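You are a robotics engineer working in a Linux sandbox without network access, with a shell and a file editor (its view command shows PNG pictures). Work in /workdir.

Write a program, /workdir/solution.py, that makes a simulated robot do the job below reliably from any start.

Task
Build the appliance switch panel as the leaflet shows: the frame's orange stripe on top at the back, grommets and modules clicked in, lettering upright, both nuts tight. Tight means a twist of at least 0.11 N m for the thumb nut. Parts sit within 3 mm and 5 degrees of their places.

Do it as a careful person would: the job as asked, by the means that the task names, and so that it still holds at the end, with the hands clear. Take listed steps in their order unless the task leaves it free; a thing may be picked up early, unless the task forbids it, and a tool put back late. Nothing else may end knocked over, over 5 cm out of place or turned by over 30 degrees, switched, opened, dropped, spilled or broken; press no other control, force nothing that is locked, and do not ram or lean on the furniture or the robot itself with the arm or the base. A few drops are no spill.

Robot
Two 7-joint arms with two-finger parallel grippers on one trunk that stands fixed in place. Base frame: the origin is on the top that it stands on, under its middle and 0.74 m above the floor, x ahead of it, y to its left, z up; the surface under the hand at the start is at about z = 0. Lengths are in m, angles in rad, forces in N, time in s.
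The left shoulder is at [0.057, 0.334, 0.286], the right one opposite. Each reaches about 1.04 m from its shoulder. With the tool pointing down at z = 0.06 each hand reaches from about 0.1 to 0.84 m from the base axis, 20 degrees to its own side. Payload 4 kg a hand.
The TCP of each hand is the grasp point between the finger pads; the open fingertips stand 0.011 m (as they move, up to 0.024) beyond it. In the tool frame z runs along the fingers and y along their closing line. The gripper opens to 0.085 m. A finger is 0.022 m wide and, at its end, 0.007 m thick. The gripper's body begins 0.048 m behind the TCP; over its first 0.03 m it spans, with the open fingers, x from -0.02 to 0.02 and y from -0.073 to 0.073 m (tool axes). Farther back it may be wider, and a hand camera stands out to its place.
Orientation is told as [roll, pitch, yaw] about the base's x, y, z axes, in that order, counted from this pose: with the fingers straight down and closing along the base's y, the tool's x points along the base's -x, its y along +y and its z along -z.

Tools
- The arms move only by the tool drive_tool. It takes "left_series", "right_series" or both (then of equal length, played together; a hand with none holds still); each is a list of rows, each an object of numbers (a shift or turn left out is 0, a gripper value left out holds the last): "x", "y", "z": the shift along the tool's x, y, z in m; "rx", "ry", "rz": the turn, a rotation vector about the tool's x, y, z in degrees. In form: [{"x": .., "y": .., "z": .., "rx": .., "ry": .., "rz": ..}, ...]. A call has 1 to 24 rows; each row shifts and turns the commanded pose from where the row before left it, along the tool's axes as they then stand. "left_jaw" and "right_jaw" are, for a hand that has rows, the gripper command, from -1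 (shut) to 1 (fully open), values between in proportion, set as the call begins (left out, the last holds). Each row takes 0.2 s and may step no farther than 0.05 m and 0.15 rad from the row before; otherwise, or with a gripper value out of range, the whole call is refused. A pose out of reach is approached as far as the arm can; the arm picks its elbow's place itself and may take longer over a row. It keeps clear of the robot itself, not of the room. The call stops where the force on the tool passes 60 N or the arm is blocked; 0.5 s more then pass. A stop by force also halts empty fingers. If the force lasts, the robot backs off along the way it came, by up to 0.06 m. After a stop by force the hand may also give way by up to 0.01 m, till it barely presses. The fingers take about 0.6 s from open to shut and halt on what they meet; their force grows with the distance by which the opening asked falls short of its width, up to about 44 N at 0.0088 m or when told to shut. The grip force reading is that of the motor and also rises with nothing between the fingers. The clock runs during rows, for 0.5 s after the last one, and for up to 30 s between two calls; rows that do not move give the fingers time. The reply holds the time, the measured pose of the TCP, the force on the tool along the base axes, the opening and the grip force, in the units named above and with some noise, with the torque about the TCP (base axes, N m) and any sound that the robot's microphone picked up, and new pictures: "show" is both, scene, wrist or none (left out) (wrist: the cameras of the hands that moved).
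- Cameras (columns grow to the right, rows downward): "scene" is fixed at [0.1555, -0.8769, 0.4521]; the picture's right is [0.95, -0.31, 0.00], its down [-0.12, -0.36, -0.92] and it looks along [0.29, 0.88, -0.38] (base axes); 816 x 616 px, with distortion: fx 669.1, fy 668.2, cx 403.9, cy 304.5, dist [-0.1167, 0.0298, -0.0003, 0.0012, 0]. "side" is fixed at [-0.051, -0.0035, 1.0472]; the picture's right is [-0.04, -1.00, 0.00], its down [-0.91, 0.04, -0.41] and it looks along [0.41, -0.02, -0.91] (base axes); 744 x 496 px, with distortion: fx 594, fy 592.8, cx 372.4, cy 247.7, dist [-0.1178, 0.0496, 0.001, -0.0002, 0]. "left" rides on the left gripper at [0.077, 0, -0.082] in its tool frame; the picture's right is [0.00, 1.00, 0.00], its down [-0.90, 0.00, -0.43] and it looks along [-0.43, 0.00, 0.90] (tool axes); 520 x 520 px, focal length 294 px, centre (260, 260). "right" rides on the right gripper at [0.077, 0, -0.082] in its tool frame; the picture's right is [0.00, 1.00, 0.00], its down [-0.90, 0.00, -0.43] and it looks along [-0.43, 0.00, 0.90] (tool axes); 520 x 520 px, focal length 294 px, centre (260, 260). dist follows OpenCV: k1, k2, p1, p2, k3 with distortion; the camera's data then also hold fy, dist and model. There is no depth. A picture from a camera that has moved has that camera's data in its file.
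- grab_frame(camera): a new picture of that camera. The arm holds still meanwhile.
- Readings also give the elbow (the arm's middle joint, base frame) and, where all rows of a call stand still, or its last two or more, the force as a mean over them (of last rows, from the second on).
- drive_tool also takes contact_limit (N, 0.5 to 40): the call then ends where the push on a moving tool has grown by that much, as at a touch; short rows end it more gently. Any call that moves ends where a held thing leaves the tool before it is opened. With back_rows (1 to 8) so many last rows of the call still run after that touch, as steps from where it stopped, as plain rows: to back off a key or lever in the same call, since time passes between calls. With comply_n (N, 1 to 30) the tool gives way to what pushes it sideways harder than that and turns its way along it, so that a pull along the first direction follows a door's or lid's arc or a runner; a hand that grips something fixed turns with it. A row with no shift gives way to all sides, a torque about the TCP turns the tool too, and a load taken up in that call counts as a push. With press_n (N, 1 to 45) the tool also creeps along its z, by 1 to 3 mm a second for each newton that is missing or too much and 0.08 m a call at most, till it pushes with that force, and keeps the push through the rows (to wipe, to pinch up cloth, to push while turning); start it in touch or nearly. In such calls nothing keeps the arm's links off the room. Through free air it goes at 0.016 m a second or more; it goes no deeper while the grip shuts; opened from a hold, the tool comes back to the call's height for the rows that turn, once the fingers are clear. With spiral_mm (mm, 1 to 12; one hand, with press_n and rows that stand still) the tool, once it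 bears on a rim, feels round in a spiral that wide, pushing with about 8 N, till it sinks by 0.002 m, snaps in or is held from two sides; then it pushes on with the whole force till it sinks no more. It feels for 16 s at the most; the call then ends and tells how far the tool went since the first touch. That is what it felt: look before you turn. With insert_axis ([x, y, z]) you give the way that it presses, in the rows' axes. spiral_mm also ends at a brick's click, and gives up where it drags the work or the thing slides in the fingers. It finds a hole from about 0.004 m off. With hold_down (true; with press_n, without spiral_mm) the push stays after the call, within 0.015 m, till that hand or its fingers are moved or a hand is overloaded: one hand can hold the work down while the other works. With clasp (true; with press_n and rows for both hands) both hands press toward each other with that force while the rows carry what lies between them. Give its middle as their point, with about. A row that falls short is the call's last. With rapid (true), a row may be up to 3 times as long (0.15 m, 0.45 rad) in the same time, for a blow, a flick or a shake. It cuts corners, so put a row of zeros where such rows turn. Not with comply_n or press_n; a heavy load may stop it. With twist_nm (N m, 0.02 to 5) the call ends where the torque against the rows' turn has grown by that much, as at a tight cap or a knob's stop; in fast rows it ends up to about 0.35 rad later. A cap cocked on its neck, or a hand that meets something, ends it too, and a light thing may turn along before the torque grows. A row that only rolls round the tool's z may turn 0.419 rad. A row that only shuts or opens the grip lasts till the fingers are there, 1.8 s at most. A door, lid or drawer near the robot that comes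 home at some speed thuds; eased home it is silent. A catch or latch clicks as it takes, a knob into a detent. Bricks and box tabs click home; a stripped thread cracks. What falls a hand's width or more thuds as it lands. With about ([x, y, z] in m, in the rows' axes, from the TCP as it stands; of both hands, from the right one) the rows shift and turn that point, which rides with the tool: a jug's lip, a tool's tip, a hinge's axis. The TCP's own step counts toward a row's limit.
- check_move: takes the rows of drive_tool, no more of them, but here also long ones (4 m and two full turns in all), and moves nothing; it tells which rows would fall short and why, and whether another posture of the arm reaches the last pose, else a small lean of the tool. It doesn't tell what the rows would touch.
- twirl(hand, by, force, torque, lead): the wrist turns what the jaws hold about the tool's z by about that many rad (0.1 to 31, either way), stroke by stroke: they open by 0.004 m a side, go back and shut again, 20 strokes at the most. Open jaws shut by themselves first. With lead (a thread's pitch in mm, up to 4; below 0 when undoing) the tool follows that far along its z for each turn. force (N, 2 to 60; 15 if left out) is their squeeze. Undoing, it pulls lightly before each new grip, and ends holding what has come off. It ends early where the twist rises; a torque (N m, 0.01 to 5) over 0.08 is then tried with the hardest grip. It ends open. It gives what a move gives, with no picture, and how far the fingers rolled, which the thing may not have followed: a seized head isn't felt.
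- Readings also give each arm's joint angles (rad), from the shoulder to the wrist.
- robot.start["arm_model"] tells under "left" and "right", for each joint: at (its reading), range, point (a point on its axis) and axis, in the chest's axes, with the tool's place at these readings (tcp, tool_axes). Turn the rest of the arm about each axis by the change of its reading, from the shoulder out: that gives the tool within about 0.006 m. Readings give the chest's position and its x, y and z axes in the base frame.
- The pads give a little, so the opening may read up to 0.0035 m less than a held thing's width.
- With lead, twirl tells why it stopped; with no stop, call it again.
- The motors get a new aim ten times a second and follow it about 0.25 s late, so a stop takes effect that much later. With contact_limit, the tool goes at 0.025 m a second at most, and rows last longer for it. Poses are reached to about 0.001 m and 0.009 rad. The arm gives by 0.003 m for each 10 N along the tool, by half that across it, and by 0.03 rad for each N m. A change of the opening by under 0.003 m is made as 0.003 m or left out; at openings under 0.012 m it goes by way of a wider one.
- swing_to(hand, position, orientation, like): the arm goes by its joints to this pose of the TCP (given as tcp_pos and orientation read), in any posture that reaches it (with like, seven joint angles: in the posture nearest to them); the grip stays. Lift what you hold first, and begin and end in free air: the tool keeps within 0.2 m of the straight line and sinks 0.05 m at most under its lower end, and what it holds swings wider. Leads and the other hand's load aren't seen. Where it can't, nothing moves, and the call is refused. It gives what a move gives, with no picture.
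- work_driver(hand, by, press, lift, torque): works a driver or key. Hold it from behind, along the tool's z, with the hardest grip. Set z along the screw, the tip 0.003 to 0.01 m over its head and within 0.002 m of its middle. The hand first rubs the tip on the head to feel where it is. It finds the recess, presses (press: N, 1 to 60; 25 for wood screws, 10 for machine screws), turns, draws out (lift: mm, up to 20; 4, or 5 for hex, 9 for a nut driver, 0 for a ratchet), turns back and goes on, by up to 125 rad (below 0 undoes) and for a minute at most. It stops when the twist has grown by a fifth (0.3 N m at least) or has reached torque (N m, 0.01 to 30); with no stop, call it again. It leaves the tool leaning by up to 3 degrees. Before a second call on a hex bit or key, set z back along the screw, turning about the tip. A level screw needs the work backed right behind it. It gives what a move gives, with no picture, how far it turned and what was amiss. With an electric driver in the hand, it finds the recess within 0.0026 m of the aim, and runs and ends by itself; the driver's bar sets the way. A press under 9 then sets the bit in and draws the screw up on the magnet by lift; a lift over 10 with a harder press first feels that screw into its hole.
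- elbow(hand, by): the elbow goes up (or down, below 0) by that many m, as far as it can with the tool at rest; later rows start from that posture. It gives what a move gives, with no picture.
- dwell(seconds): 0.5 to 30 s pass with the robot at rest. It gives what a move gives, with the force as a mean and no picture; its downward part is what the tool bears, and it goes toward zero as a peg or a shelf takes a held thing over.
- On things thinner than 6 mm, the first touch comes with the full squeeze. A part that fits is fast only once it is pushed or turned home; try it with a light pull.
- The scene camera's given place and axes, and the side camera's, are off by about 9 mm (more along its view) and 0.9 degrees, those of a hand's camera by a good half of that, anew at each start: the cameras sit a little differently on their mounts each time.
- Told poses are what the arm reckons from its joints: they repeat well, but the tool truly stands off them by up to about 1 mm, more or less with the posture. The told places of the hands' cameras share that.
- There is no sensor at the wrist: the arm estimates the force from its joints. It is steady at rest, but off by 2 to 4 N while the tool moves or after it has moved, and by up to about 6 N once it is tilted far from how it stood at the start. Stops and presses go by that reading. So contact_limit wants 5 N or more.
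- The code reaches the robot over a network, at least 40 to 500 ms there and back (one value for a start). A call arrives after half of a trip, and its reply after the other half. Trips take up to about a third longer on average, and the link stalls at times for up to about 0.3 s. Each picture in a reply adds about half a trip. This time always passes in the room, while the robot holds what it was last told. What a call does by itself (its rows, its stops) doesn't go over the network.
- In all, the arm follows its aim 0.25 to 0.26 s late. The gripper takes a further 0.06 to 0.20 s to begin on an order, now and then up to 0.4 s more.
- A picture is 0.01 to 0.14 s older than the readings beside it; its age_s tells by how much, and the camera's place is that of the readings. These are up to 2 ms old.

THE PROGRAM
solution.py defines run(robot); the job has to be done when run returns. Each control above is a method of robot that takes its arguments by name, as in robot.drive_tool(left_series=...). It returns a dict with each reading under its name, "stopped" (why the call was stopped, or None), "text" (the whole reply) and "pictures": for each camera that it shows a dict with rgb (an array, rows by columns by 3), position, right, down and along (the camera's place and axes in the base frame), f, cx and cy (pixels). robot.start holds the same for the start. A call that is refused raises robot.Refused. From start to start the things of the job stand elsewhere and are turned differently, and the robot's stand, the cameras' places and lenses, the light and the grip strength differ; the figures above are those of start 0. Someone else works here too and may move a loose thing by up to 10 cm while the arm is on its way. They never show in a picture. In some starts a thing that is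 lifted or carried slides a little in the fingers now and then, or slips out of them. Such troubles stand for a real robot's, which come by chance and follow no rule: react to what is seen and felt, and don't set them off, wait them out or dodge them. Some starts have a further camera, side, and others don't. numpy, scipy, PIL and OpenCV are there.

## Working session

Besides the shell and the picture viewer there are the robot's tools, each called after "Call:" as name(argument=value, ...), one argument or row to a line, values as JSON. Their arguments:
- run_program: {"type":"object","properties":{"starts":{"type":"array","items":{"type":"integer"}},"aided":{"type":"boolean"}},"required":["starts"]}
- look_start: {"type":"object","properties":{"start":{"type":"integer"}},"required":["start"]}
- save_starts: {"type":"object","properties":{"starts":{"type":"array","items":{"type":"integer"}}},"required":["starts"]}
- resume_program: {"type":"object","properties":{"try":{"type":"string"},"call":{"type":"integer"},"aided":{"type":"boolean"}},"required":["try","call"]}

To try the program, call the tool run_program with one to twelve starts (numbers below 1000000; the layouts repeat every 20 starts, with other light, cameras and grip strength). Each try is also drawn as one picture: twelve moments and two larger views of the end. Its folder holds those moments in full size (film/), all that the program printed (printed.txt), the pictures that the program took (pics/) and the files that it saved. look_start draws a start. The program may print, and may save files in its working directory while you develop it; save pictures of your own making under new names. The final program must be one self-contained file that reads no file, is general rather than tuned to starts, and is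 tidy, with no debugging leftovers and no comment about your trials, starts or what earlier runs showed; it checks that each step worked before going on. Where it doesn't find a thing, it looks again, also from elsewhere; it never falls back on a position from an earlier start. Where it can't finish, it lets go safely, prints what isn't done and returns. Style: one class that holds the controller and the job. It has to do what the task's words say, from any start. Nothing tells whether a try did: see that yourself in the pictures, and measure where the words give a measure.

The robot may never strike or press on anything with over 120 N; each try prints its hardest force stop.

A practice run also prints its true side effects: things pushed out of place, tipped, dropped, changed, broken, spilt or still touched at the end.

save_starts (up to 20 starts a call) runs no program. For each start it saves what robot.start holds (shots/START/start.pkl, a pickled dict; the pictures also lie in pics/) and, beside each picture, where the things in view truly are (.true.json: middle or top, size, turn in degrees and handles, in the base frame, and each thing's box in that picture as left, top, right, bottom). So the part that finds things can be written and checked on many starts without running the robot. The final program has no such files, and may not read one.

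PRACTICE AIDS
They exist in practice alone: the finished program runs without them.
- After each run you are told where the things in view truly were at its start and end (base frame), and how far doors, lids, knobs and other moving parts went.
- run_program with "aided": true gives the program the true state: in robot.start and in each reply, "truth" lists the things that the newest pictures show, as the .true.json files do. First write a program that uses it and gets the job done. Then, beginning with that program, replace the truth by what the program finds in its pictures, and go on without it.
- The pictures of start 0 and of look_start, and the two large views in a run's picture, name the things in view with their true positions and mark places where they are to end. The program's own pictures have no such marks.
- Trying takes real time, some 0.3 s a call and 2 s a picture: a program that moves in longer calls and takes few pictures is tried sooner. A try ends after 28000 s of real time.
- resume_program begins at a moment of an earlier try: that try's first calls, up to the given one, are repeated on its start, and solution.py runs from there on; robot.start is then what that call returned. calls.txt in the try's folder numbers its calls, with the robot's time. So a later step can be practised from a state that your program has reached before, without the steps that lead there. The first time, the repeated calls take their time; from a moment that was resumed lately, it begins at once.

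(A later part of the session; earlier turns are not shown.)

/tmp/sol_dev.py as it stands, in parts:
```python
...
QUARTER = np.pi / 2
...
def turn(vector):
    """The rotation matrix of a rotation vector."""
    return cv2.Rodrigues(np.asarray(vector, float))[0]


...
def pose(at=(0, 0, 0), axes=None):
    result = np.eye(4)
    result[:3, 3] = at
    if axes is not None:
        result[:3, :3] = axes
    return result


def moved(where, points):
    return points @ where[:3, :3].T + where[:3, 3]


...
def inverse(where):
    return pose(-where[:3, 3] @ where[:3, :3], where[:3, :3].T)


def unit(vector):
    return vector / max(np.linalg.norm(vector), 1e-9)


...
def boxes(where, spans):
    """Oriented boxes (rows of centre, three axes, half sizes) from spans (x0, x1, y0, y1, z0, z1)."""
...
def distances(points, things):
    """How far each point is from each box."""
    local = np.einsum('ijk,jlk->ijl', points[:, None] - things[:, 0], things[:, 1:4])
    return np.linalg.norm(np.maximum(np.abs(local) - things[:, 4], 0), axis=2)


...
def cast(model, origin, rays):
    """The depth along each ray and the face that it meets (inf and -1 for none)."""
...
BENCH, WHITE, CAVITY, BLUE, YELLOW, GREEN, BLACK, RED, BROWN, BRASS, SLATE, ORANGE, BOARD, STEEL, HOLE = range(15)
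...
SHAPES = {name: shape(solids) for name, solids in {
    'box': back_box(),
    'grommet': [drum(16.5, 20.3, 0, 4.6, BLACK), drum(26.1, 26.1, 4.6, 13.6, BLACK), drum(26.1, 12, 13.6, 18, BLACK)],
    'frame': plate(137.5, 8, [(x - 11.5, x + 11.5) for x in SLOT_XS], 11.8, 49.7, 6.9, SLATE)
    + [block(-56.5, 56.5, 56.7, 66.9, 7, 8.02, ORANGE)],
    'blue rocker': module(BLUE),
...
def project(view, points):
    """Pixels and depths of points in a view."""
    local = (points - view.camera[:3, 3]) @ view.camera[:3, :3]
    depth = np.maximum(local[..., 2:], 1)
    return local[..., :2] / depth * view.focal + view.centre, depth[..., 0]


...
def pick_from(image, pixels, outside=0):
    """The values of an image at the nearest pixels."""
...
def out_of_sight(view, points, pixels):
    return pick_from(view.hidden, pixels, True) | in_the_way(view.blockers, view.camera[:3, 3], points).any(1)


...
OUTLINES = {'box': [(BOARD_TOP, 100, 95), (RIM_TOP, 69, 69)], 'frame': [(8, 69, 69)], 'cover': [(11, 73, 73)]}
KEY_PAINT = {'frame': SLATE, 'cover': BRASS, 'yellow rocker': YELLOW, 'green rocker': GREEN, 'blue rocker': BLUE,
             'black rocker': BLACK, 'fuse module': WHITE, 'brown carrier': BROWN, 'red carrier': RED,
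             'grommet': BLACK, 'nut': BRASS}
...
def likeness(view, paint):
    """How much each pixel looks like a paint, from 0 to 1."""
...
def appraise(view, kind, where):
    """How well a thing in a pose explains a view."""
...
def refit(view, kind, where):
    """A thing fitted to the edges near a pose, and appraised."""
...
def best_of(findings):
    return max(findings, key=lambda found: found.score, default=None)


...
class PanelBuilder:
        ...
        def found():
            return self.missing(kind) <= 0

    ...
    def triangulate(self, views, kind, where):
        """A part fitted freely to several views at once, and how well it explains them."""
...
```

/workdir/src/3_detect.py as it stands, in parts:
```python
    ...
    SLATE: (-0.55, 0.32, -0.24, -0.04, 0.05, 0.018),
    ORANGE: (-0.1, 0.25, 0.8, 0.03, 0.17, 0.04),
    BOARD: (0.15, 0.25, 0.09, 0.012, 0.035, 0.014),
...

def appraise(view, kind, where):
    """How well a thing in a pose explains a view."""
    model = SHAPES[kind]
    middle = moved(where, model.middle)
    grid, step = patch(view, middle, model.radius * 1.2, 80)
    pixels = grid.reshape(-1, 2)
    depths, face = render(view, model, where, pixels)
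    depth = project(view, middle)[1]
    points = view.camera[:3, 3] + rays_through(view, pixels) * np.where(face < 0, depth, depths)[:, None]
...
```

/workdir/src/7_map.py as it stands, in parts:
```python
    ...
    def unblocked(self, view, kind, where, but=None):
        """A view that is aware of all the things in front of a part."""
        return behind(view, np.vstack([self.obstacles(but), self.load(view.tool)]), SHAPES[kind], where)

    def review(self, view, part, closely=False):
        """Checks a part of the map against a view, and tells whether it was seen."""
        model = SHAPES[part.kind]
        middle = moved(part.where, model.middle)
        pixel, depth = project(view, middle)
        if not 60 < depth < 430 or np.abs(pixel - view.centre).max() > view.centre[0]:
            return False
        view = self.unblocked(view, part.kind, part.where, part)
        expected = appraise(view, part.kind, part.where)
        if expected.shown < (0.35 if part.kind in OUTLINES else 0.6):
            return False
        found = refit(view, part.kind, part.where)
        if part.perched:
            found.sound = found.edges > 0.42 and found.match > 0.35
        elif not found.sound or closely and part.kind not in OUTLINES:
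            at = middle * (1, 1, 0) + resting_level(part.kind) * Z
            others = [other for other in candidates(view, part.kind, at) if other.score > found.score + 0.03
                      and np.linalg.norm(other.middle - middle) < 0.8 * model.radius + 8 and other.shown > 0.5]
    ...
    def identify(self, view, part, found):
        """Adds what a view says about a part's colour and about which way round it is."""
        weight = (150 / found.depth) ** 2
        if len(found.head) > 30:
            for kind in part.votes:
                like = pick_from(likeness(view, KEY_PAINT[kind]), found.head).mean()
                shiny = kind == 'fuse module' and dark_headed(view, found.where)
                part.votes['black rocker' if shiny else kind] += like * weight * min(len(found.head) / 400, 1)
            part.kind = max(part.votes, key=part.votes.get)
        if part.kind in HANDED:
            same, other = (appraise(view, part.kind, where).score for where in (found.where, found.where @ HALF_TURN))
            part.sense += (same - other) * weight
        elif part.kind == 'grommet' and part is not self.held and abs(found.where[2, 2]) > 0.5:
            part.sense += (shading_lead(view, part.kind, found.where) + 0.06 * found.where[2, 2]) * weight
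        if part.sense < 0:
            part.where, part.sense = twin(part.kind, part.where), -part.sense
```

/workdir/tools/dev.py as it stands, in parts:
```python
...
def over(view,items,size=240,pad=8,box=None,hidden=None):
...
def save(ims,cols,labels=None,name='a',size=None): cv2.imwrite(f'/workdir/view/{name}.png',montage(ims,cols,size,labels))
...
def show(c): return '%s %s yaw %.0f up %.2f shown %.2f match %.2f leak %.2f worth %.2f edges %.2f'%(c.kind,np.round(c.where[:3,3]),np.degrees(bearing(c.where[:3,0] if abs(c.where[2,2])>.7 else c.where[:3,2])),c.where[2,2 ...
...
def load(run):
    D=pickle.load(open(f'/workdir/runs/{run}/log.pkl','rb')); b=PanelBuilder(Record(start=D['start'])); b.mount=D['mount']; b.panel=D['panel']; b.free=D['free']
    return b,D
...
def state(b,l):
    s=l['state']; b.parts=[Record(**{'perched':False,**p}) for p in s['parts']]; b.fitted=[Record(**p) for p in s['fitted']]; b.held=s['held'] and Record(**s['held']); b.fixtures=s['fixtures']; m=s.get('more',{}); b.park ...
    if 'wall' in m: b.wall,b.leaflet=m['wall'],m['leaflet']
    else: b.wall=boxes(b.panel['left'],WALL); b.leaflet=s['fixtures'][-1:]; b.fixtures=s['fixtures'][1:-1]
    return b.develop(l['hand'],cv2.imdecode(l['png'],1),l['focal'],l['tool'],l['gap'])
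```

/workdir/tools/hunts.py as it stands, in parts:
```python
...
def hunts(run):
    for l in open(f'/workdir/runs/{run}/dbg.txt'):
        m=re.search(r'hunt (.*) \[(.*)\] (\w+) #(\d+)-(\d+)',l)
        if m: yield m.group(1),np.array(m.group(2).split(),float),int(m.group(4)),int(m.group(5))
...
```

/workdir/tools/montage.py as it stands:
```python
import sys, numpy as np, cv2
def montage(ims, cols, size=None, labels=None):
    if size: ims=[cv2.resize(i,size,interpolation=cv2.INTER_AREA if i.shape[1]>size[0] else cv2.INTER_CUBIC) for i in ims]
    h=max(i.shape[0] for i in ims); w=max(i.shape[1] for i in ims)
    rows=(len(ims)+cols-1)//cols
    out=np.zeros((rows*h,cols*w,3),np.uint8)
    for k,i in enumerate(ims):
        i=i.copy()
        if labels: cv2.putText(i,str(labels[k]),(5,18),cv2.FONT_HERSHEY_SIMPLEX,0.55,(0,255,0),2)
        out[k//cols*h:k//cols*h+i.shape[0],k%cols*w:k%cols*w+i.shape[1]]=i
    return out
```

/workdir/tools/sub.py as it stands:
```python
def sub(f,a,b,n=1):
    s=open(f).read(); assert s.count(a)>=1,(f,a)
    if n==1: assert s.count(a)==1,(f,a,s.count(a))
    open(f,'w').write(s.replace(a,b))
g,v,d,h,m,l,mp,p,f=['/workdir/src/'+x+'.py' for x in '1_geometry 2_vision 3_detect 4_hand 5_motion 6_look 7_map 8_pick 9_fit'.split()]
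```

```bash
cd /workdir; export OMP_NUM_THREADS=1; sed -i 's/+ 0.06 \* found.where\[2, 2\]/+ 0.03 * found.where[2, 2]/' src/7_map.py; cat > /tmp/g2.py <<'EOF'
exec(open('/workdir/tools/dev.py').read())
ims=[];L=[]
for run,ns in (('026_start26',(23,208)),('026_start31',(18,24,124,130,137)),('026_start22',(23,199)),('026_start35',(37,)),('026_start36',(25,46))):
    b,D=load(run)
    for n in ns:
        l=D['log'][n]; v=state(b,l); p=min((p for p in b.parts if p.kind=='grommet'),key=lambda p:np.linalg.norm((p.where-l['tool'])[:2,3]))
        u=b.unblocked(v,'grommet',p.where,p); e=appraise(u,'grommet',p.where); f=refit(u,'grommet',p.where)
        print(run,n,'exp shown %.2f'%e.shown,show(f), moved(inverse(b.panel['left']),f.middle).round())
        ims.append(over(u,[('grommet',f.where)],250,25)); L.append('%s %d'%(run[-2:],n))
save(ims,4,L)
EOF
python3 /tmp/g2.py
```

```text
026_start26 23 exp shown 0.57 grommet [418. -24.  18.] yaw 49 up 0.99 shown 0.60 match 0.92 leak 0.01 worth 0.92 edges 0.91 [-16.  52.  27.]
026_start26 208 exp shown 0.59 grommet [366. -71.  18.] yaw 178 up 0.98 shown 0.56 match 0.73 leak 0.09 worth 0.57 edges 0.77 [33. -0. 27.]
026_start31 18 exp shown 0.55 grommet [309. 153.  18.] yaw 4 up 1.00 shown 0.55 match 0.85 leak 0.17 worth 0.75 edges 0.75 [-44.  -6.  28.]
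026_start31 24 exp shown 0.58 grommet [308. 154.  18.] yaw 4 up 1.00 shown 0.58 match 0.82 leak 0.13 worth 0.71 edges 0.80 [-43.  -6.  28.]
026_start31 124 exp shown 1.00 grommet [314.  81.  18.] yaw 40 up 0.95 shown 1.00 match 0.82 leak 0.02 worth 1.25 edges 0.44 [26. -0. 27.]
026_start31 130 exp shown 1.00 grommet [467. 128.  -0.] yaw 40 up 1.00 shown 1.00 match 0.94 leak 0.01 worth 1.58 edges 0.61 [-18. 152.  10.]
026_start31 137 exp shown 0.90 grommet [311.  84.  12.] yaw -91 up 0.99 shown 0.91 match 0.83 leak 0.05 worth 1.18 edges 0.57 [26. -3. 22.]
026_start22 23 exp shown 1.00 grommet [251. -63.  -2.] yaw 2 up 0.98 shown 1.00 match 0.88 leak 0.08 worth 1.45 edges 0.65 [121. -13.   8.]
026_start22 199 exp shown 1.00 grommet [201. -53.   0.] yaw -0 up 1.00 shown 1.00 match 0.96 leak 0.07 worth 1.69 edges 0.53 [113. -64.  10.]
026_start35 37 exp shown 1.00 grommet [314. 134.  14.] yaw -88 up 0.99 shown 1.00 match 0.91 leak 0.02 worth 1.51 edges 0.68 [-25.  -0.  23.]
026_start36 25 exp shown 0.72 grommet [417.  56.  21.] yaw -0 up 1.00 shown 0.69 match 0.91 leak 0.08 worth 1.06 edges 0.93 [53. 51. 30.]
026_start36 46 exp shown 0.84 grommet [414.  60.  20.] yaw 3 up 1.00 shown 0.85 match 0.65 leak 0.74 worth 0.63 edges 0.96 [50. 49. 30.]
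```

View /workdir/view/a.png

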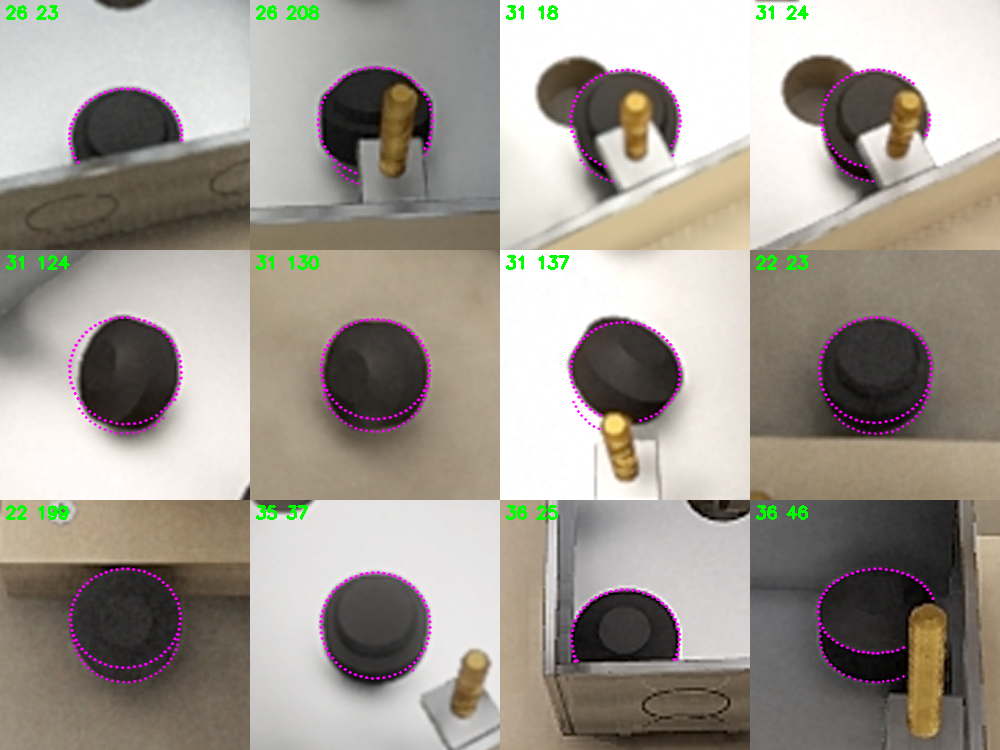

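```bash
cd /workdir; cat > /tmp/s1.py <<'EOF'
import glob,pickle,re,numpy as np
np.set_printoptions(precision=0,suppress=True)
for d in sorted(glob.glob('runs/*')):
    try: txt=open(d+'/dbg.txt').read()
    except: continue
    if 'slipped' not in txt and 'left the tool' not in txt: continue
    try: D=pickle.load(open(d+'/log.pkl','rb'))
    except: continue
    if 'calls' not in D: continue
    P=np.linalg.inv(D['panel']['left']); C=[c for c in D['calls'] if c[0]!='check_move']; L=txt.split('\n')
    for i,c in enumerate(C):
        if 'left the tool' in str(c[3].get('stopped')):
            h='left' if 'left_series' in c[2] or c[2].get('hand')=='left' else 'right'; t=c[3]['time']
            pk=[l for l in L if 'picked' in l and int(l.split()[0])<=t+1][-1]; pl=[l for l in L if 'PLAN' in l and int(l.split()[0])<=t][-1]
            print(d[5:],pl.split('@')[0][10:30],'dt %.1f'%(t-int(pk.split()[0])),c[1],(P@np.r_[1000*np.array(c[3][h+'_tcp_pos']),1])[:3],c[3]['stopped'][:22])
EOF
python3 /tmp/s1.py
```

```text
016_start2 grommet grommet dt 59.7 cross [  65. -141.  104.] stopped in row 16 (rig
016_start2 grommet grommet dt 7.1 set_down [ -64. -186.   42.] stopped in row 2 (righ
016_start2 grommet grommet dt 8.2  [ -65. -186.  121.] stopped in row 2 (righ
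018_start2 fuse module fuse mod dt 5.5 swing [ -9. -26. 150.] stopped (right hand): 
018_start4 yellow rocker yellow dt 3.7 cross [-391.  102.   88.] stopped in row 11 (lef
018_start5 fuse module fuse mod dt 2.0 cross [-280.    6.   86.] stopped in row 5 (righ
018_start5 fuse module fuse mod dt 1.4 cross [-191.  160.  158.] stopped in row 4 (left
018_start5 cover cover dt 13.9  [  0.  -1. 121.] stopped in row 1 (left
018_start8 nut nut dt 2.0 cross [ -7. 127. 141.] stopped in row 5 (righ
025_start13 fuse module fuse mod dt 2.8 cross [ 46.  30. 158.] stopped in row 7 (left
025_start17 blue rocker blue roc dt 1.8 cross [-120.   -4.  158.] stopped in row 5 (righ
025_start17 fuse module fuse mod dt 8.6 cross [-210.  -29.   91.] stopped in row 12 (rig
025_start2 fuse module fuse mod dt 2.8 cross [-100.  161.   89.] stopped in row 9 (righ
025_start2 brown carrier brown  dt 1.7 cross [-170.   25.  154.] stopped in row 4 (righ
025_start5 green rocker green r dt 1.5 cross [120. 226. 158.] stopped in row 6 (righ
025_start5 black rocker black r dt 6.0 cross [-132.  165.   92.] stopped in row 24 (lef
026_start22 grommet grommet dt 71.6 cross [179. -77. 133.] stopped in row 7 (left
026_start22 blue rocker blue roc dt 8.0 cross [382. 236. 104.] stopped in row 8 (righ
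026_start22 red carrier red carr dt 1.9 cross [-74. 143.  89.] stopped in row 7 (left
026_start22 nut nut dt 1.4 cross [ 45. 121. 140.] stopped in row 4 (righ
026_start22 nut nut dt 9.9 cross [ 24. 169.  88.] stopped in row 4 (righ
026_start24 frame frame dt 2.1 cross [159. -58. 132.] stopped in row 6 (left
026_start24 fuse module fuse mod dt 1.7 cross [-184.  136.  158.] stopped in row 8 (left
026_start26 grommet grommet dt 2.8 cross [ 55. 158. 138.] stopped in row 8 (righ
026_start26 grommet grommet dt 2.0 cross [ 26.  66. 112.] stopped in row 6 (righ
026_start26 grommet grommet dt 83.9 set_down [-340.  169.   42.] stopped in row 2 (left
026_start28 cover cover dt 2.2 cross [239. 122. 140.] stopped in row 4 (righ
026_start30 cover cover dt 2.3 cross [220. 143. 141.] stopped in row 4 (righ
026_start32 fuse module fuse mod dt 2.2 cross [-182.   23.  156.] stopped in row 6 (left
026_start32 fuse module fuse mod dt 7.0 cross [-120.  168.   91.] stopped in row 9 (left
026_start32 red carrier red carr dt 2.1 cross [-85.  60. 154.] stopped in row 9 (left
026_start35 black rocker black r dt 4.0 cross [ 67.  21. 102.] stopped in row 5 (left
026_start35 cover cover dt 1.8 cross [182. 102. 142.] stopped in row 6 (left
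026_start36 fuse module fuse mod dt 1.6 cross [-229.  161.  158.] stopped in row 4 (left
026_start36 fuse module fuse mod dt 1.3 cross [-190.  100.  121.] stopped in row 2 (left
```

```bash
cd /workdir; export OMP_NUM_THREADS=1; cat > /tmp/e2.py <<'EOF'
exec(open('/workdir/tools/sub.py').read())
sub(mp,'''(0.35 if part.kind in OUTLINES else 0.6)''','''(0.35 if part.kind in OUTLINES or part.perched and closely else 0.6)''')
EOF
python3 /tmp/e2.py; cat tools/hunts.py | head -30; cat > /tmp/p1.py <<'EOF'
exec(open('/workdir/tools/hunts.py').read().split("if __name__")[0])
ims=[];L=[]
for run in ('026_start24','026_start28','026_start30','026_start35','026_start38','026_start26','026_start27','026_start31','026_start32'):
    b,D=load(run)
    H=[h for h in hunts(run) if h[0] in OUTLINES]; print(run,[(h[0],h[2],h[3]) for h in H])
    H=[h for h in H if np.linalg.norm(h[1]-b.panel['left'][:3,3])<130]
    kind,spot,i,j=H[-1] if run[-2:] in '26 27 31 32' else H[0]
    for n in (i+1,i+3):
        l=D['log'][n]; v=state(b,l); ims.append(over(v,[],330,box=(260,240,400))); L.append('%s %d'%(run[-2:],n))
    print([(t['name'],moved(inverse(b.panel['left']),np.array(t['centre'])*1000).round(),t['tilt']) for t in l['truth'] if kind in t['name']])
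save(ims,4,L)
EOF
python3 /tmp/p1.py
```

```text
exec(open('/workdir/tools/dev.py').read())
import re
def hunts(run):
    for l in open(f'/workdir/runs/{run}/dbg.txt'):
        m=re.search(r'hunt (.*) \[(.*)\] (\w+) #(\d+)-(\d+)',l)
        if m: yield m.group(1),np.array(m.group(2).split(),float),int(m.group(4)),int(m.group(5))
def one(b,D,kind,spot,i,j,top=3):
    views=[state(b,D['log'][n]) for n in range(i,j+1)]; b.held=None
    known=[moved(p.where,SHAPES[p.kind].middle) for p in b.parts+b.fitted]
    T={tuple(np.round(np.array(t['centre'])*1000)):t['tilt'] for n in range(i,j+1) for t in D['log'][n]['truth'] or [] if all(w in t['name'] for w in kind.split())}
    T={c:t for c,t in T.items() if min(np.linalg.norm(np.array(c)-k) for k in known)>7}
    t0=time.process_time(); H=b.hunches(views,kind,spot); t1=time.process_time()
    S=sorted([(b.triangulate(views,kind,w),k) for k,w in enumerate(H)],key=lambda s:-s[0].score); t2=time.process_time()
    out=[]; 
    for s,k in S:
        c=s.found[0].middle
        if all(np.linalg.norm(c-o)>2 for o in out) and len(out)<top:
            out.append(c); print('      ',k,'%.2f'%s.score,c.round(),'tilt %.0f'%np.degrees(np.arccos(s.found[0].where[2,2])),'e',np.array([f.edges for f in s.found]),'m %.2f'%np.mean([f.match for f in s.found]),'sh %.2f'%np.mean([f.shown for f in s.found]))
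    print('  ^',kind,i,'truth',{tuple(map(int,c)):t for c,t in T.items()},len(H),'cpu %.0f+%.0f'%(t1-t0,t2-t1),flush=True)
    return views,S
if __name__=='__main__':
    for a in sys.argv[1:]:
        run,*ids=a.split(':'); b,D=load(run)
        for kind,spot,i,j in hunts(run):
            if not ids or str(i) in ids: one(b,D,kind,spot,i,j)
026_start24 [('frame', 31, 35), ('cover', 105, 109), ('cover', 119, 123)]
[('grid frame', array([178., -18.,  12.]), 6)]
026_start28 [('frame', 22, 26), ('cover', 83, 87), ('cover', 97, 101)]
[('grid frame', array([-0., -0., 62.]), 0)]
026_start30 [('frame', 27, 31), ('cover', 111, 115), ('cover', 125, 129)]
[('grid frame', array([-35., -28.,  62.]), 0)]
026_start35 [('cover', 345, 349), ('cover', 359, 363)]
[('brass cover plate', array([ 31., 104.,  46.]), 35)]
026_start38 [('frame', 30, 34), ('frame', 44, 48), ('frame', 49, 53), ('frame', 63, 67)]
[('grid frame', array([ 5., 59., 66.]), 19)]
026_start26 [('cover', 358, 362)]
[('brass cover plate', array([ 0., -5., 81.]), 15)]
026_start27 [('frame', 50, 54), ('cover', 120, 124)]
[('brass cover plate', array([10., 26., 83.]), 11)]
026_start31 [('frame', 149, 153), ('cover', 238, 242)]
[('brass cover plate', array([19.,  8., 84.]), 9)]
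026_start32 [('cover', 313, 317)]
[('brass cover plate', array([-5., -5., 81.]), 7)]
```

```bash
cd /workdir; export OMP_NUM_THREADS=1; cat > /tmp/p1.py <<'EOF'
exec(open('/workdir/tools/dev.py').read())
ims=[];L=[]
for run,i in (('24',105),('28',83),('30',111),('35',345),('38',30),('26',358),('27',120),('31',238),('32',313),('30',27)):
    b,D=load('026_start'+run)
    for n in (i+1,i+3):
        l=D['log'][n]; v=state(b,l); ims.append(over(v,[],260,box=(260,240,400))); L.append('%s %d'%(run[-2:],n))
    print(run,[(t['name'],moved(inverse(b.panel['left']),np.array(t['centre'])*1000).round(),t['tilt']) for t in l['truth'] if 'cover' in t['name'] or 'frame' in t['name']])
save(ims,4,L)
EOF
python3 /tmp/p1.py; grep -h "DROP.* \(cover\|frame\)" runs/026_*/dbg.txt
```

```text
24 [('grid frame', array([-1., -1., 63.]), 0), ('brass cover plate', array([-32.,  94.,  48.]), 36)]
28 [('grid frame', array([ 1., -1., 62.]), 0), ('brass cover plate', array([-83., -22.,  54.]), 43)]
30 [('grid frame', array([-0., -1., 62.]), 0), ('brass cover plate', array([104.,  81.,  47.]), 36)]
35 [('grid frame', array([-1.,  0., 62.]), 0), ('brass cover plate', array([ 31., 104.,  46.]), 35)]
38 [('grid frame', array([ 5., 59., 66.]), 19), ('brass cover plate', array([247., 124.,  17.]), 0)]
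26 [('grid frame', array([-1., -1., 62.]), 0), ('brass cover plate', array([ 0., -5., 81.]), 15)]
27 [('grid frame', array([-0., -1., 63.]), 0), ('brass cover plate', array([10., 26., 83.]), 11)]
31 [('grid frame', array([-1., -1., 63.]), 0), ('brass cover plate', array([19.,  8., 84.]), 9)]
32 [('grid frame', array([ 1., -0., 61.]), 0), ('brass cover plate', array([-5., -5., 81.]), 7)]
30 [('grid frame', array([-35., -28.,  62.]), 0), ('brass cover plate', array([260., 154.,  17.]), 0)]
4342 DROP route cover at [105.  63. 141.]
 390 DROP route frame at [112.  22. 133.]
1395 DROP panel cover at [-10.  26. 144.]
4633 DROP panel cover at [  0.  -1. 148.]
 597 DROP panel frame at [  9.  58. 130.]
1643 DROP panel cover at [ 10.  14. 144.]
 292 DROP panel frame at [ -0.  31. 120.]
1344 DROP panel cover at [-44. -21. 154.]
 341 DROP panel frame at [-21.   8. 122.]
1632 DROP route cover at [ 57.  55. 138.]
1991 DROP panel frame at [ 21. -11. 120.]
3353 DROP panel cover at [ 19.   7. 144.]
2409 DROP route frame at [ 263. -114.  143.]
3588 DROP panel cover at [ -1. -10. 148.]
3033 DROP route cover at [100.  78. 139.]
2368 DROP route frame at [295. -98. 141.]
4219 DROP panel cover at [ 10.  17. 148.]
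 496 DROP route frame at [273. -77. 131.]
1693 DROP panel cover at [ -0.  -0. 141.]
 389 DROP panel frame at [  4. -16. 126.]
```

View /workdir/view/a.png

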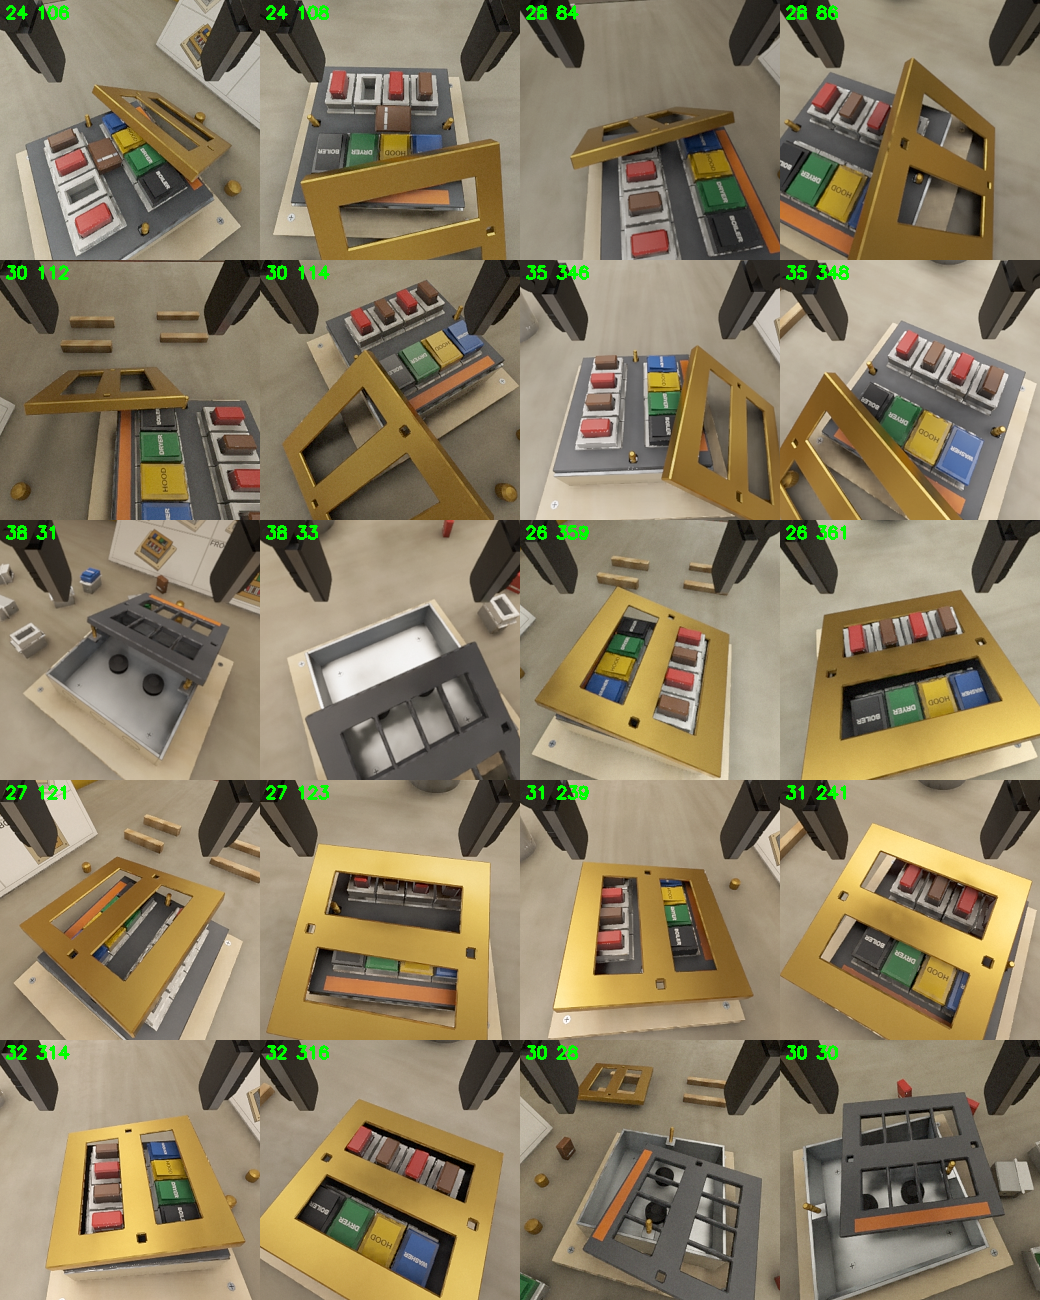

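```bash
cd /workdir; export OMP_NUM_THREADS=1; cat > /tmp/e3.py <<'EOF'
exec(open('/workdir/tools/sub.py').read())
sub(d,'''def appraise(view, kind, where):''','''def slanted_guesses(views, kind, spot):
    """The poses near a spot, at any slant, in which a plate covers its paint best in several views at once."""
    model, line = SHAPES[kind], np.linspace(-80, 80, 17)
    points = np.stack(np.meshgrid(line, line, model.middle[2]), 3).reshape(-1, 3)
    weights = np.where(distances(points, boxes(pose(), model.pieces)).min(1) > 0, -0.5, 1)
    maps = [cv2.blur((likeness(view, KEY_PAINT[kind]) - 0.4) * ~view.hidden, (9, 9)) for view in views]
    chance, spread = np.random.default_rng(0), np.array([0.35, 0.35, 1, 50, 50, 20])
    best = np.tile([0, 0, 0, *spot[:2], 50], (40, 1))
    for share in 0.85 ** np.arange(24):
        tried = np.vstack([best, np.repeat(best, 25, 0) + chance.normal(size=(25 * len(best), 6)) * spread * share])
        axes = (Rotation.from_rotvec(tried[:, :3] * (1, 1, 0)) * Rotation.from_rotvec(tried[:, :3] * Z)).as_matrix()
        places = points @ axes.transpose(0, 2, 1) + tried[:, None, 3:]
        worth = sum(pick_from(paint, project(view, places)[0]) @ weights for view, paint in zip(views, maps))
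        best = tried[np.argsort(-worth)[:len(best)]]
    return [pose(best[0, 3:], axes[worth.argmax()] @ turn(k * QUARTER * Z)) for k in range(4)]


def appraise(view, kind, where):''')
EOF
python3 /tmp/e3.py; cat > /tmp/p2.py <<'EOF'
exec(open('/workdir/tools/hunts.py').read().split("if __name__")[0])
for run in sorted(glob.glob('runs/026_*')):
    run=run[5:]; b,D=load(run)
    for kind,spot,i,j in hunts(run):
        if kind not in OUTLINES: continue
        views=[state(b,D['log'][n]) for n in range(i,j+1)]; b.held=None
        T=[(np.array(t['centre'])*1000,t['tilt']) for n in range(i,j+1) for t in D['log'][n]['truth'] or [] if kind in t['name']][:1]
        t0=time.process_time(); G=slanted_guesses(views,kind,spot); t1=time.process_time()
        S=[b.triangulate(views,kind,w) for w in G]; s=best_of(S)
        print(run,i,kind,np.array([x.score for x in S]),'guess off',T and (moved(G[0],SHAPES[kind].middle)-T[0][0]).round(),'fit off',T and (s.found[0].middle-T[0][0]).round(),'tilt %.0f'%np.degrees(np.arccos(s.found[0].where[2,2])),T and (T[0][1],round(np.linalg.norm((T[0][0]-spot)[:2]))),'cpu %.1f+%.1f'%(t1-t0,time.process_time()-t1),flush=True)
EOF
python3 /tmp/p2.py
```

```text
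026_start22 325 cover [0.58 0.39 0.58 0.39] guess off [1. 0. 0.] fit off [ 1.  1. -1.] tilt 18 (18, 39) cpu 1.3+0.8
026_start24 31 frame [0.59 0.3  0.64 0.28] guess off [-1.  2.  8.] fit off [-2. -0.  1.] tilt 6 (6, 76) cpu 1.2+1.1
026_start24 105 cover [0.63 0.34 0.63 0.34] guess off [3. 1. 1.] fit off [ 0.  0. -1.] tilt 36 (36, 73) cpu 1.2+0.9
026_start24 119 cover [0.6  0.42 0.6  0.42] guess off [3. 1. 2.] fit off [ 0.  0. -1.] tilt 36 (36, 73) cpu 1.2+0.9
026_start26 358 cover [0.64 0.47 0.64 0.47] guess off [-2. -0.  2.] fit off [-0.  0. -1.] tilt 16 (15, 4) cpu 1.2+1.3
026_start27 50 frame [0.64 0.3  0.56 0.29] guess off [ 2. -1.  7.] fit off [-0. -1. -1.] tilt 0 (0, 18) cpu 1.2+1.2
026_start27 120 cover [0.67 0.44 0.67 0.44] guess off [ 2. -2.  1.] fit off [ 1. -1. -0.] tilt 11 (11, 12) cpu 1.1+1.1
026_start28 22 frame [0.48 0.19 0.39 0.2 ] guess off [-7. -1.  1.] fit off [-0. -1. -1.] tilt 0 (0, 32) cpu 1.1+1.4
026_start28 83 cover [0.6  0.42 0.6  0.42] guess off [-1.  1. -2.] fit off [-0. -0. -1.] tilt 44 (43, 39) cpu 1.1+1.0
026_start28 97 cover [0.58 0.43 0.58 0.43] guess off [-1.  1.  0.] fit off [-0. -1. -1.] tilt 44 (43, 39) cpu 1.2+1.0
026_start30 27 frame [0.49 0.2  0.37 0.22] guess off [-8.  1.  1.] fit off [-2. -0. -1.] tilt 0 (0, 39) cpu 1.3+1.4
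026_start30 111 cover [0.62 0.41 0.62 0.41] guess off [ 1. -1. -0.] fit off [ 1. -0.  0.] tilt 36 (36, 54) cpu 1.3+0.9
026_start30 125 cover [0.64 0.38 0.64 0.38] guess off [ 1. -2.  0.] fit off [ 1. -0. -0.] tilt 36 (36, 54) cpu 1.2+0.8
026_start31 149 frame [0.36 0.21 0.31 0.2 ] guess off [-4. -2.  9.] fit off [-2. -1.  5.] tilt 6 (0, 31) cpu 1.2+1.3
026_start31 238 cover [0.65 0.46 0.65 0.46] guess off [ 1. -1.  1.] fit off [ 0. -1. -0.] tilt 9 (9, 1) cpu 1.3+1.3
026_start32 313 cover [0.61 0.43 0.61 0.43] guess off [-1.  0.  3.] fit off [-1. -0.  1.] tilt 7 (7, 6) cpu 1.3+1.3
026_start34 248 cover [0.7  0.37 0.7  0.37] guess off [-0.  0.  0.] fit off [-0.  0. -1.] tilt 1 (1, 48) cpu 1.3+0.9
026_start35 345 cover [0.68 0.48 0.68 0.48] guess off [ 3. -1.  2.] fit off [ 1. -0. -0.] tilt 35 (35, 90) cpu 1.2+1.0
026_start35 359 cover [0.64 0.45 0.64 0.45] guess off [ 2. -1.  3.] fit off [ 1. -0. -0.] tilt 35 (35, 90) cpu 1.3+0.9
026_start36 137 cover [0.81 0.67 0.81 0.67] guess off [ 0. -1.  3.] fit off [ 1. -1. -1.] tilt 0 (0, 0) cpu 1.3+1.3
026_start38 30 frame [0.23 0.16 0.22 0.16] guess off [-59.   3.   7.] fit off [-60.   2.   3.] tilt 9 (19, 75) cpu 1.2+1.3
026_start38 44 frame [0.04 0.14 0.14 0.17] guess off [ 239. -184.  -39.] fit off [ 241. -186.  -35.] tilt 82 (19, 251) cpu 1.2+0.9
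026_start38 49 frame [0.19 0.15 0.22 0.16] guess off [-59.   2.   7.] fit off [-59.   1.   5.] tilt 3 (19, 75) cpu 1.2+1.3
026_start38 63 frame [0.27 0.25 0.28 0.26] guess off [  1. -61.  -4.] fit off [  2. -59.  -8.] tilt 48 (19, 251) cpu 1.2+1.3
```

```bash
cd /workdir; export OMP_NUM_THREADS=1; cat > /tmp/p3.py <<'EOF'
exec(open('/workdir/tools/dev.py').read())
ims=[]
for run,i in (('38',30),('31',149)):
    b,D=load('026_start'+run); V=[state(b,D['log'][n]) for n in range(i,i+5)]
    ims+=[over(v,[],220,box=(260,260,520)) for v in V]
    ims+=[cv2.resize(np.uint8(255*np.dstack([likeness(v,SLATE)*~v.hidden,likeness(v,STEEL)*0,likeness(v,ORANGE)]))[::-1,::-1],(220,220),interpolation=cv2.INTER_AREA) for v in V]
save(ims,5)
EOF
python3 /tmp/p3.py
```

```text
(no output)
```

View /workdir/view/a.png

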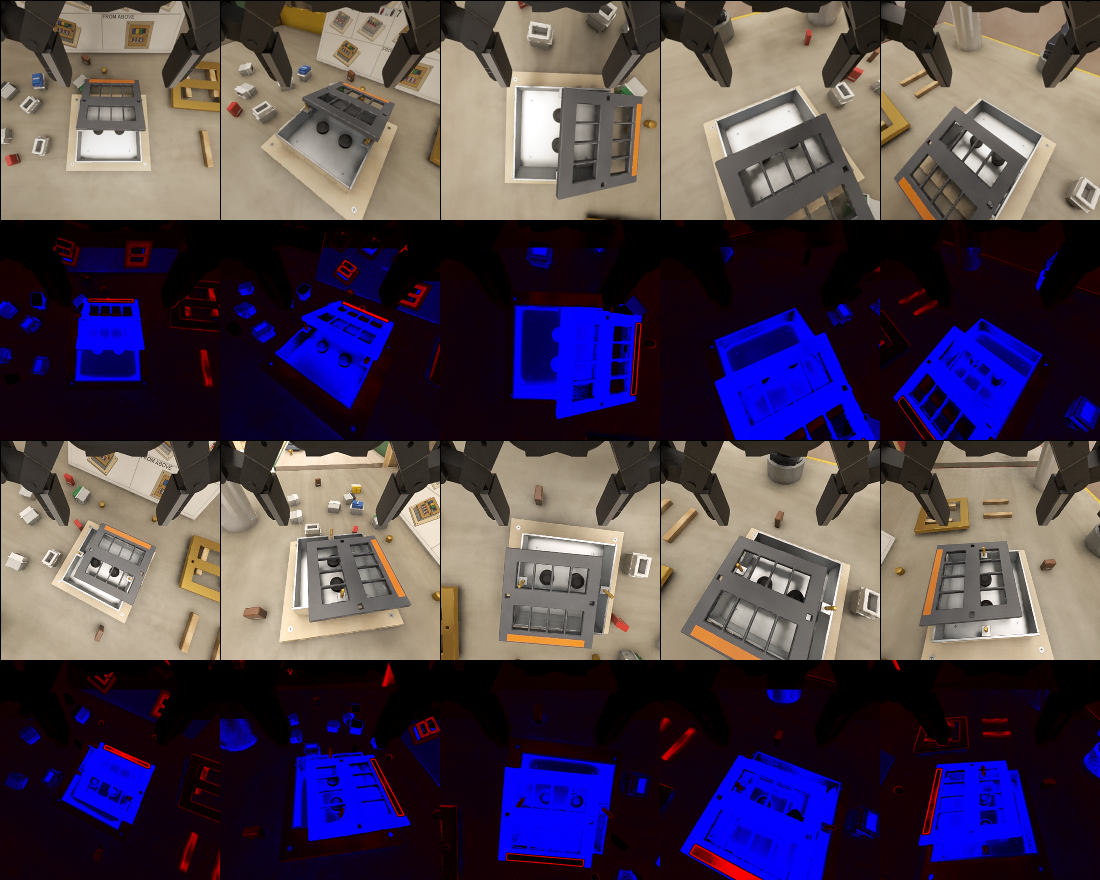

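```bash
cd /workdir; export OMP_NUM_THREADS=1; cat > /tmp/p4.py <<'EOF'
exec(open('/workdir/tools/dev.py').read())
A=[]
for run in sorted(glob.glob('runs/025_*')):
    b,D=load(run[5:]); R=[]
    for l in D['log'][::2]:
        fr=[p for p in l['state']['fitted']+l['state']['parts'] if p['kind']=='frame']
        if not fr or len(l['state']['fitted'])>15: continue
        v=state(b,l); P=moved(fr[0]['where'],np.c_[np.linspace(-45,45,10),np.full(10,61.8),np.full(10,8)]); px,dp=project(v,P)
        v=b.unblocked(v,'frame',fr[0]['where'],[p for p in b.parts+b.fitted if p.kind=='frame'][0]); ok=~out_of_sight(v,P,px)&(dp>1)&(dp<330)
        if ok.sum()>5: R.append(np.median(pick_from(v.tints,px[ok])-v.bench,0))
    R=np.array(R); R=R[R[:,1]>0.4]; A.append(R); print(run,len(R),np.percentile(R,[5,50,95],axis=0).T.ravel())
A=np.vstack(A); print(A.mean(0),A.std(0)); h=unit(A.mean(0)[1:]); print((A[:,1:]@h).std(),(A[:,1:]@[-h[1],h[0]]).std())
EOF
python3 /tmp/p4.py
```

```text
runs/025_start13 18 [-0.41 -0.18  0.03  0.72  1.01  1.26  0.02  0.06  0.18]
runs/025_start15 3 [-0.54 -0.44 -0.36  1.05  1.29  1.36 -0.01  0.12  0.14]
runs/025_start16 5 [-0.58 -0.3   0.08  0.63  1.03  1.27 -0.06  0.02  0.12]
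runs/025_start17 12 [-0.4  -0.19 -0.04  0.77  1.14  1.23  0.03  0.12  0.21]
runs/025_start18 6 [-0.71 -0.49 -0.09  1.06  1.21  1.33  0.03  0.1   0.12]
runs/025_start19 10 [-0.35 -0.22  0.06  0.65  1.03  1.08  0.02  0.07  0.24]
runs/025_start2 19 [-0.24 -0.17  0.04  0.74  0.9   1.14 -0.    0.02  0.12]
runs/025_start20 3 [-0.59 -0.4  -0.07  0.8   1.03  1.21 -0.03 -0.02  0.07]
runs/025_start21 4 [-0.43 -0.24 -0.01  0.53  0.8   1.19 -0.01  0.12  0.23]
runs/025_start23 18 [-0.29 -0.21  0.04  0.71  1.17  1.28 -0.    0.08  0.14]
runs/025_start5 12 [-0.32 -0.27  0.07  0.63  1.2   1.29  0.04  0.19  0.25]
runs/025_start9 17 [-0.46 -0.3   0.04  0.68  1.21  1.36 -0.02  0.11  0.17]
[-0.21  1.03  0.09] [0.17 0.22 0.08]
0.22692162 0.067075044
```

```bash
cd /workdir; export OMP_NUM_THREADS=1; cat > /tmp/e4.py <<'EOF'
exec(open('/workdir/tools/sub.py').read())
sub(d,"ORANGE: (-0.1, 0.25, 0.8, 0.03, 0.17, 0.04)","ORANGE: (-0.22, 0.28, 1.05, 0.08, 0.22, 0.06)")
s=open('/workdir/src/3_detect.py').read(); i=s.index('def slanted_guesses'); j=s.index('def appraise')
s=s[:i]+'''def slanted_guesses(views, kind, spot):
    """The poses near a spot, at any slant, in which a plate covers its paints best in several views at once."""
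    model, line = SHAPES[kind], np.linspace(-80, 80, 17)
    points = np.stack(np.meshgrid(line, line, model.span[2, 1]), 3).reshape(-1, 3)
    face = cast(model, 1e4 * Z, points - 1e4 * Z)[1]
    masks = {paint: (model.paints[face] == paint) & (face >= 0) for paint in np.unique(model.paints)}
    weights = np.transpose([mask / mask.sum() - 0.5 * ~mask / (~mask).sum() for mask in masks.values()])
    maps = [np.dstack([cv2.blur((likeness(view, paint) - 0.4) * ~view.hidden, (9, 9)) for paint in masks])
            for view in views]
    chance, spread = np.random.default_rng(0), np.array([0.35, 0.35, 1.5, 50, 50, 20])
    best = np.tile([0, 0, 0, *spot[:2], 50], (40, 1))
    for share in 0.85 ** np.arange(24):
        tried = np.vstack([best, np.repeat(best, 25, 0) + chance.normal(size=(25 * len(best), 6)) * spread * share])
        axes = (Rotation.from_rotvec(tried[:, :3] * (1, 1, 0)) * Rotation.from_rotvec(tried[:, :3] * Z)).as_matrix()
        places = points @ axes.transpose(0, 2, 1) + tried[:, None, 3:]
        worth = sum(np.tensordot(pick_from(shown, project(view, places)[0]), weights) for view, shown in zip(views, maps))
        best = tried[np.argsort(-worth)[:len(best)]]
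    return [pose(best[0, 3:], axes[worth.argmax()] @ turn(k * QUARTER * Z)) for k in range(4)]


'''+s[j:]
open('/workdir/src/3_detect.py','w').write(s)
EOF
python3 /tmp/e4.py; python3 /tmp/p2.py
```

```text
026_start22 325 cover [0.58 0.39 0.58 0.39] guess off [ 1.  0. -5.] fit off [ 1.  1. -1.] tilt 18 (18, 39) cpu 1.2+0.7
026_start24 31 frame [0.64 0.29 0.59 0.3 ] guess off [-1.  1.  4.] fit off [-2. -0.  1.] tilt 6 (6, 76) cpu 1.4+1.0
026_start24 105 cover [0.63 0.47 0.63 0.47] guess off [-0.  1. -3.] fit off [ 0.  0. -1.] tilt 36 (36, 73) cpu 1.1+0.9
026_start24 119 cover [0.6  0.43 0.6  0.43] guess off [-1.  0. -2.] fit off [ 0.  0. -1.] tilt 36 (36, 73) cpu 1.1+0.9
026_start26 358 cover [0.64 0.47 0.64 0.47] guess off [-0.  0. -3.] fit off [-0.  0. -1.] tilt 16 (15, 4) cpu 1.3+1.1
026_start27 50 frame [0.64 0.38 0.56 0.39] guess off [ 1. -1.  3.] fit off [-0. -1. -1.] tilt 0 (0, 18) cpu 1.4+1.1
026_start27 120 cover [0.67 0.44 0.67 0.44] guess off [ 1. -1. -4.] fit off [ 1. -1. -0.] tilt 11 (11, 12) cpu 1.1+1.1
026_start28 22 frame [0.59 0.29 0.52 0.28] guess off [1. 0. 4.] fit off [-0. -1. -1.] tilt 0 (0, 32) cpu 1.5+1.2
026_start28 83 cover [0.56 0.39 0.56 0.39] guess off [ 0. -2. -4.] fit off [ 0. -0. -1.] tilt 44 (43, 39) cpu 1.2+0.9
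026_start28 97 cover [0.58 0.42 0.58 0.42] guess off [-0. -3. -5.] fit off [-0. -1. -1.] tilt 44 (43, 39) cpu 1.2+1.0
026_start30 27 frame [0.65 0.38 0.58 0.36] guess off [ 0. -1.  3.] fit off [-1. -0. -1.] tilt 0 (0, 39) cpu 1.6+1.2
026_start30 111 cover [0.62 0.41 0.62 0.41] guess off [ 1.  1. -3.] fit off [ 1. -0.  0.] tilt 36 (36, 54) cpu 1.2+0.8
026_start30 125 cover [0.61 0.4  0.61 0.4 ] guess off [ 1.  1. -4.] fit off [ 1. -0.  0.] tilt 36 (36, 54) cpu 1.2+0.8
026_start31 149 frame [0.61 0.34 0.54 0.35] guess off [ 1. -1. -3.] fit off [ 0.  0. -1.] tilt 0 (0, 31) cpu 1.6+1.3
026_start31 238 cover [0.65 0.46 0.65 0.46] guess off [ 0. -1. -3.] fit off [ 0. -1. -0.] tilt 9 (9, 1) cpu 1.3+1.2
026_start32 313 cover [0.61 0.4  0.61 0.4 ] guess off [-0.  0. -3.] fit off [-1. -0.  1.] tilt 7 (7, 6) cpu 1.3+1.2
026_start34 248 cover [0.7  0.37 0.7  0.37] guess off [ 0. -0. -4.] fit off [-0.  0. -1.] tilt 0 (1, 48) cpu 1.2+0.8
026_start35 345 cover [0.68 0.46 0.68 0.46] guess off [-1.  0. -2.] fit off [ 0. -0. -0.] tilt 35 (35, 90) cpu 1.2+0.9
026_start35 359 cover [0.48 0.43 0.48 0.43] guess off [-2. -0. -1.] fit off [-0. -0.  0.] tilt 35 (35, 90) cpu 1.2+0.9
026_start36 137 cover [0.81 0.67 0.81 0.67] guess off [ 0. -0. -2.] fit off [ 1. -1. -1.] tilt 0 (0, 0) cpu 1.2+1.3
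026_start38 30 frame [0.51 0.29 0.47 0.26] guess off [-2.  1.  2.] fit off [ 1. -0. -1.] tilt 19 (19, 75) cpu 1.7+1.3
026_start38 44 frame [0.04 0.04 0.04 0.04] guess off [-98.  62. -82.] fit off [-98.  61. -82.] tilt 31 (19, 251) cpu 1.8+1.3
026_start38 49 frame [0.5  0.26 0.45 0.26] guess off [-1. -1.  1.] fit off [ 1. -0. -1.] tilt 19 (19, 75) cpu 1.7+1.3
026_start38 63 frame [0.23 0.22 0.21 0.26] guess off [ -1. -39. -18.] fit off [ -4. -43. -15.] tilt 49 (19, 251) cpu 1.8+1.3
```

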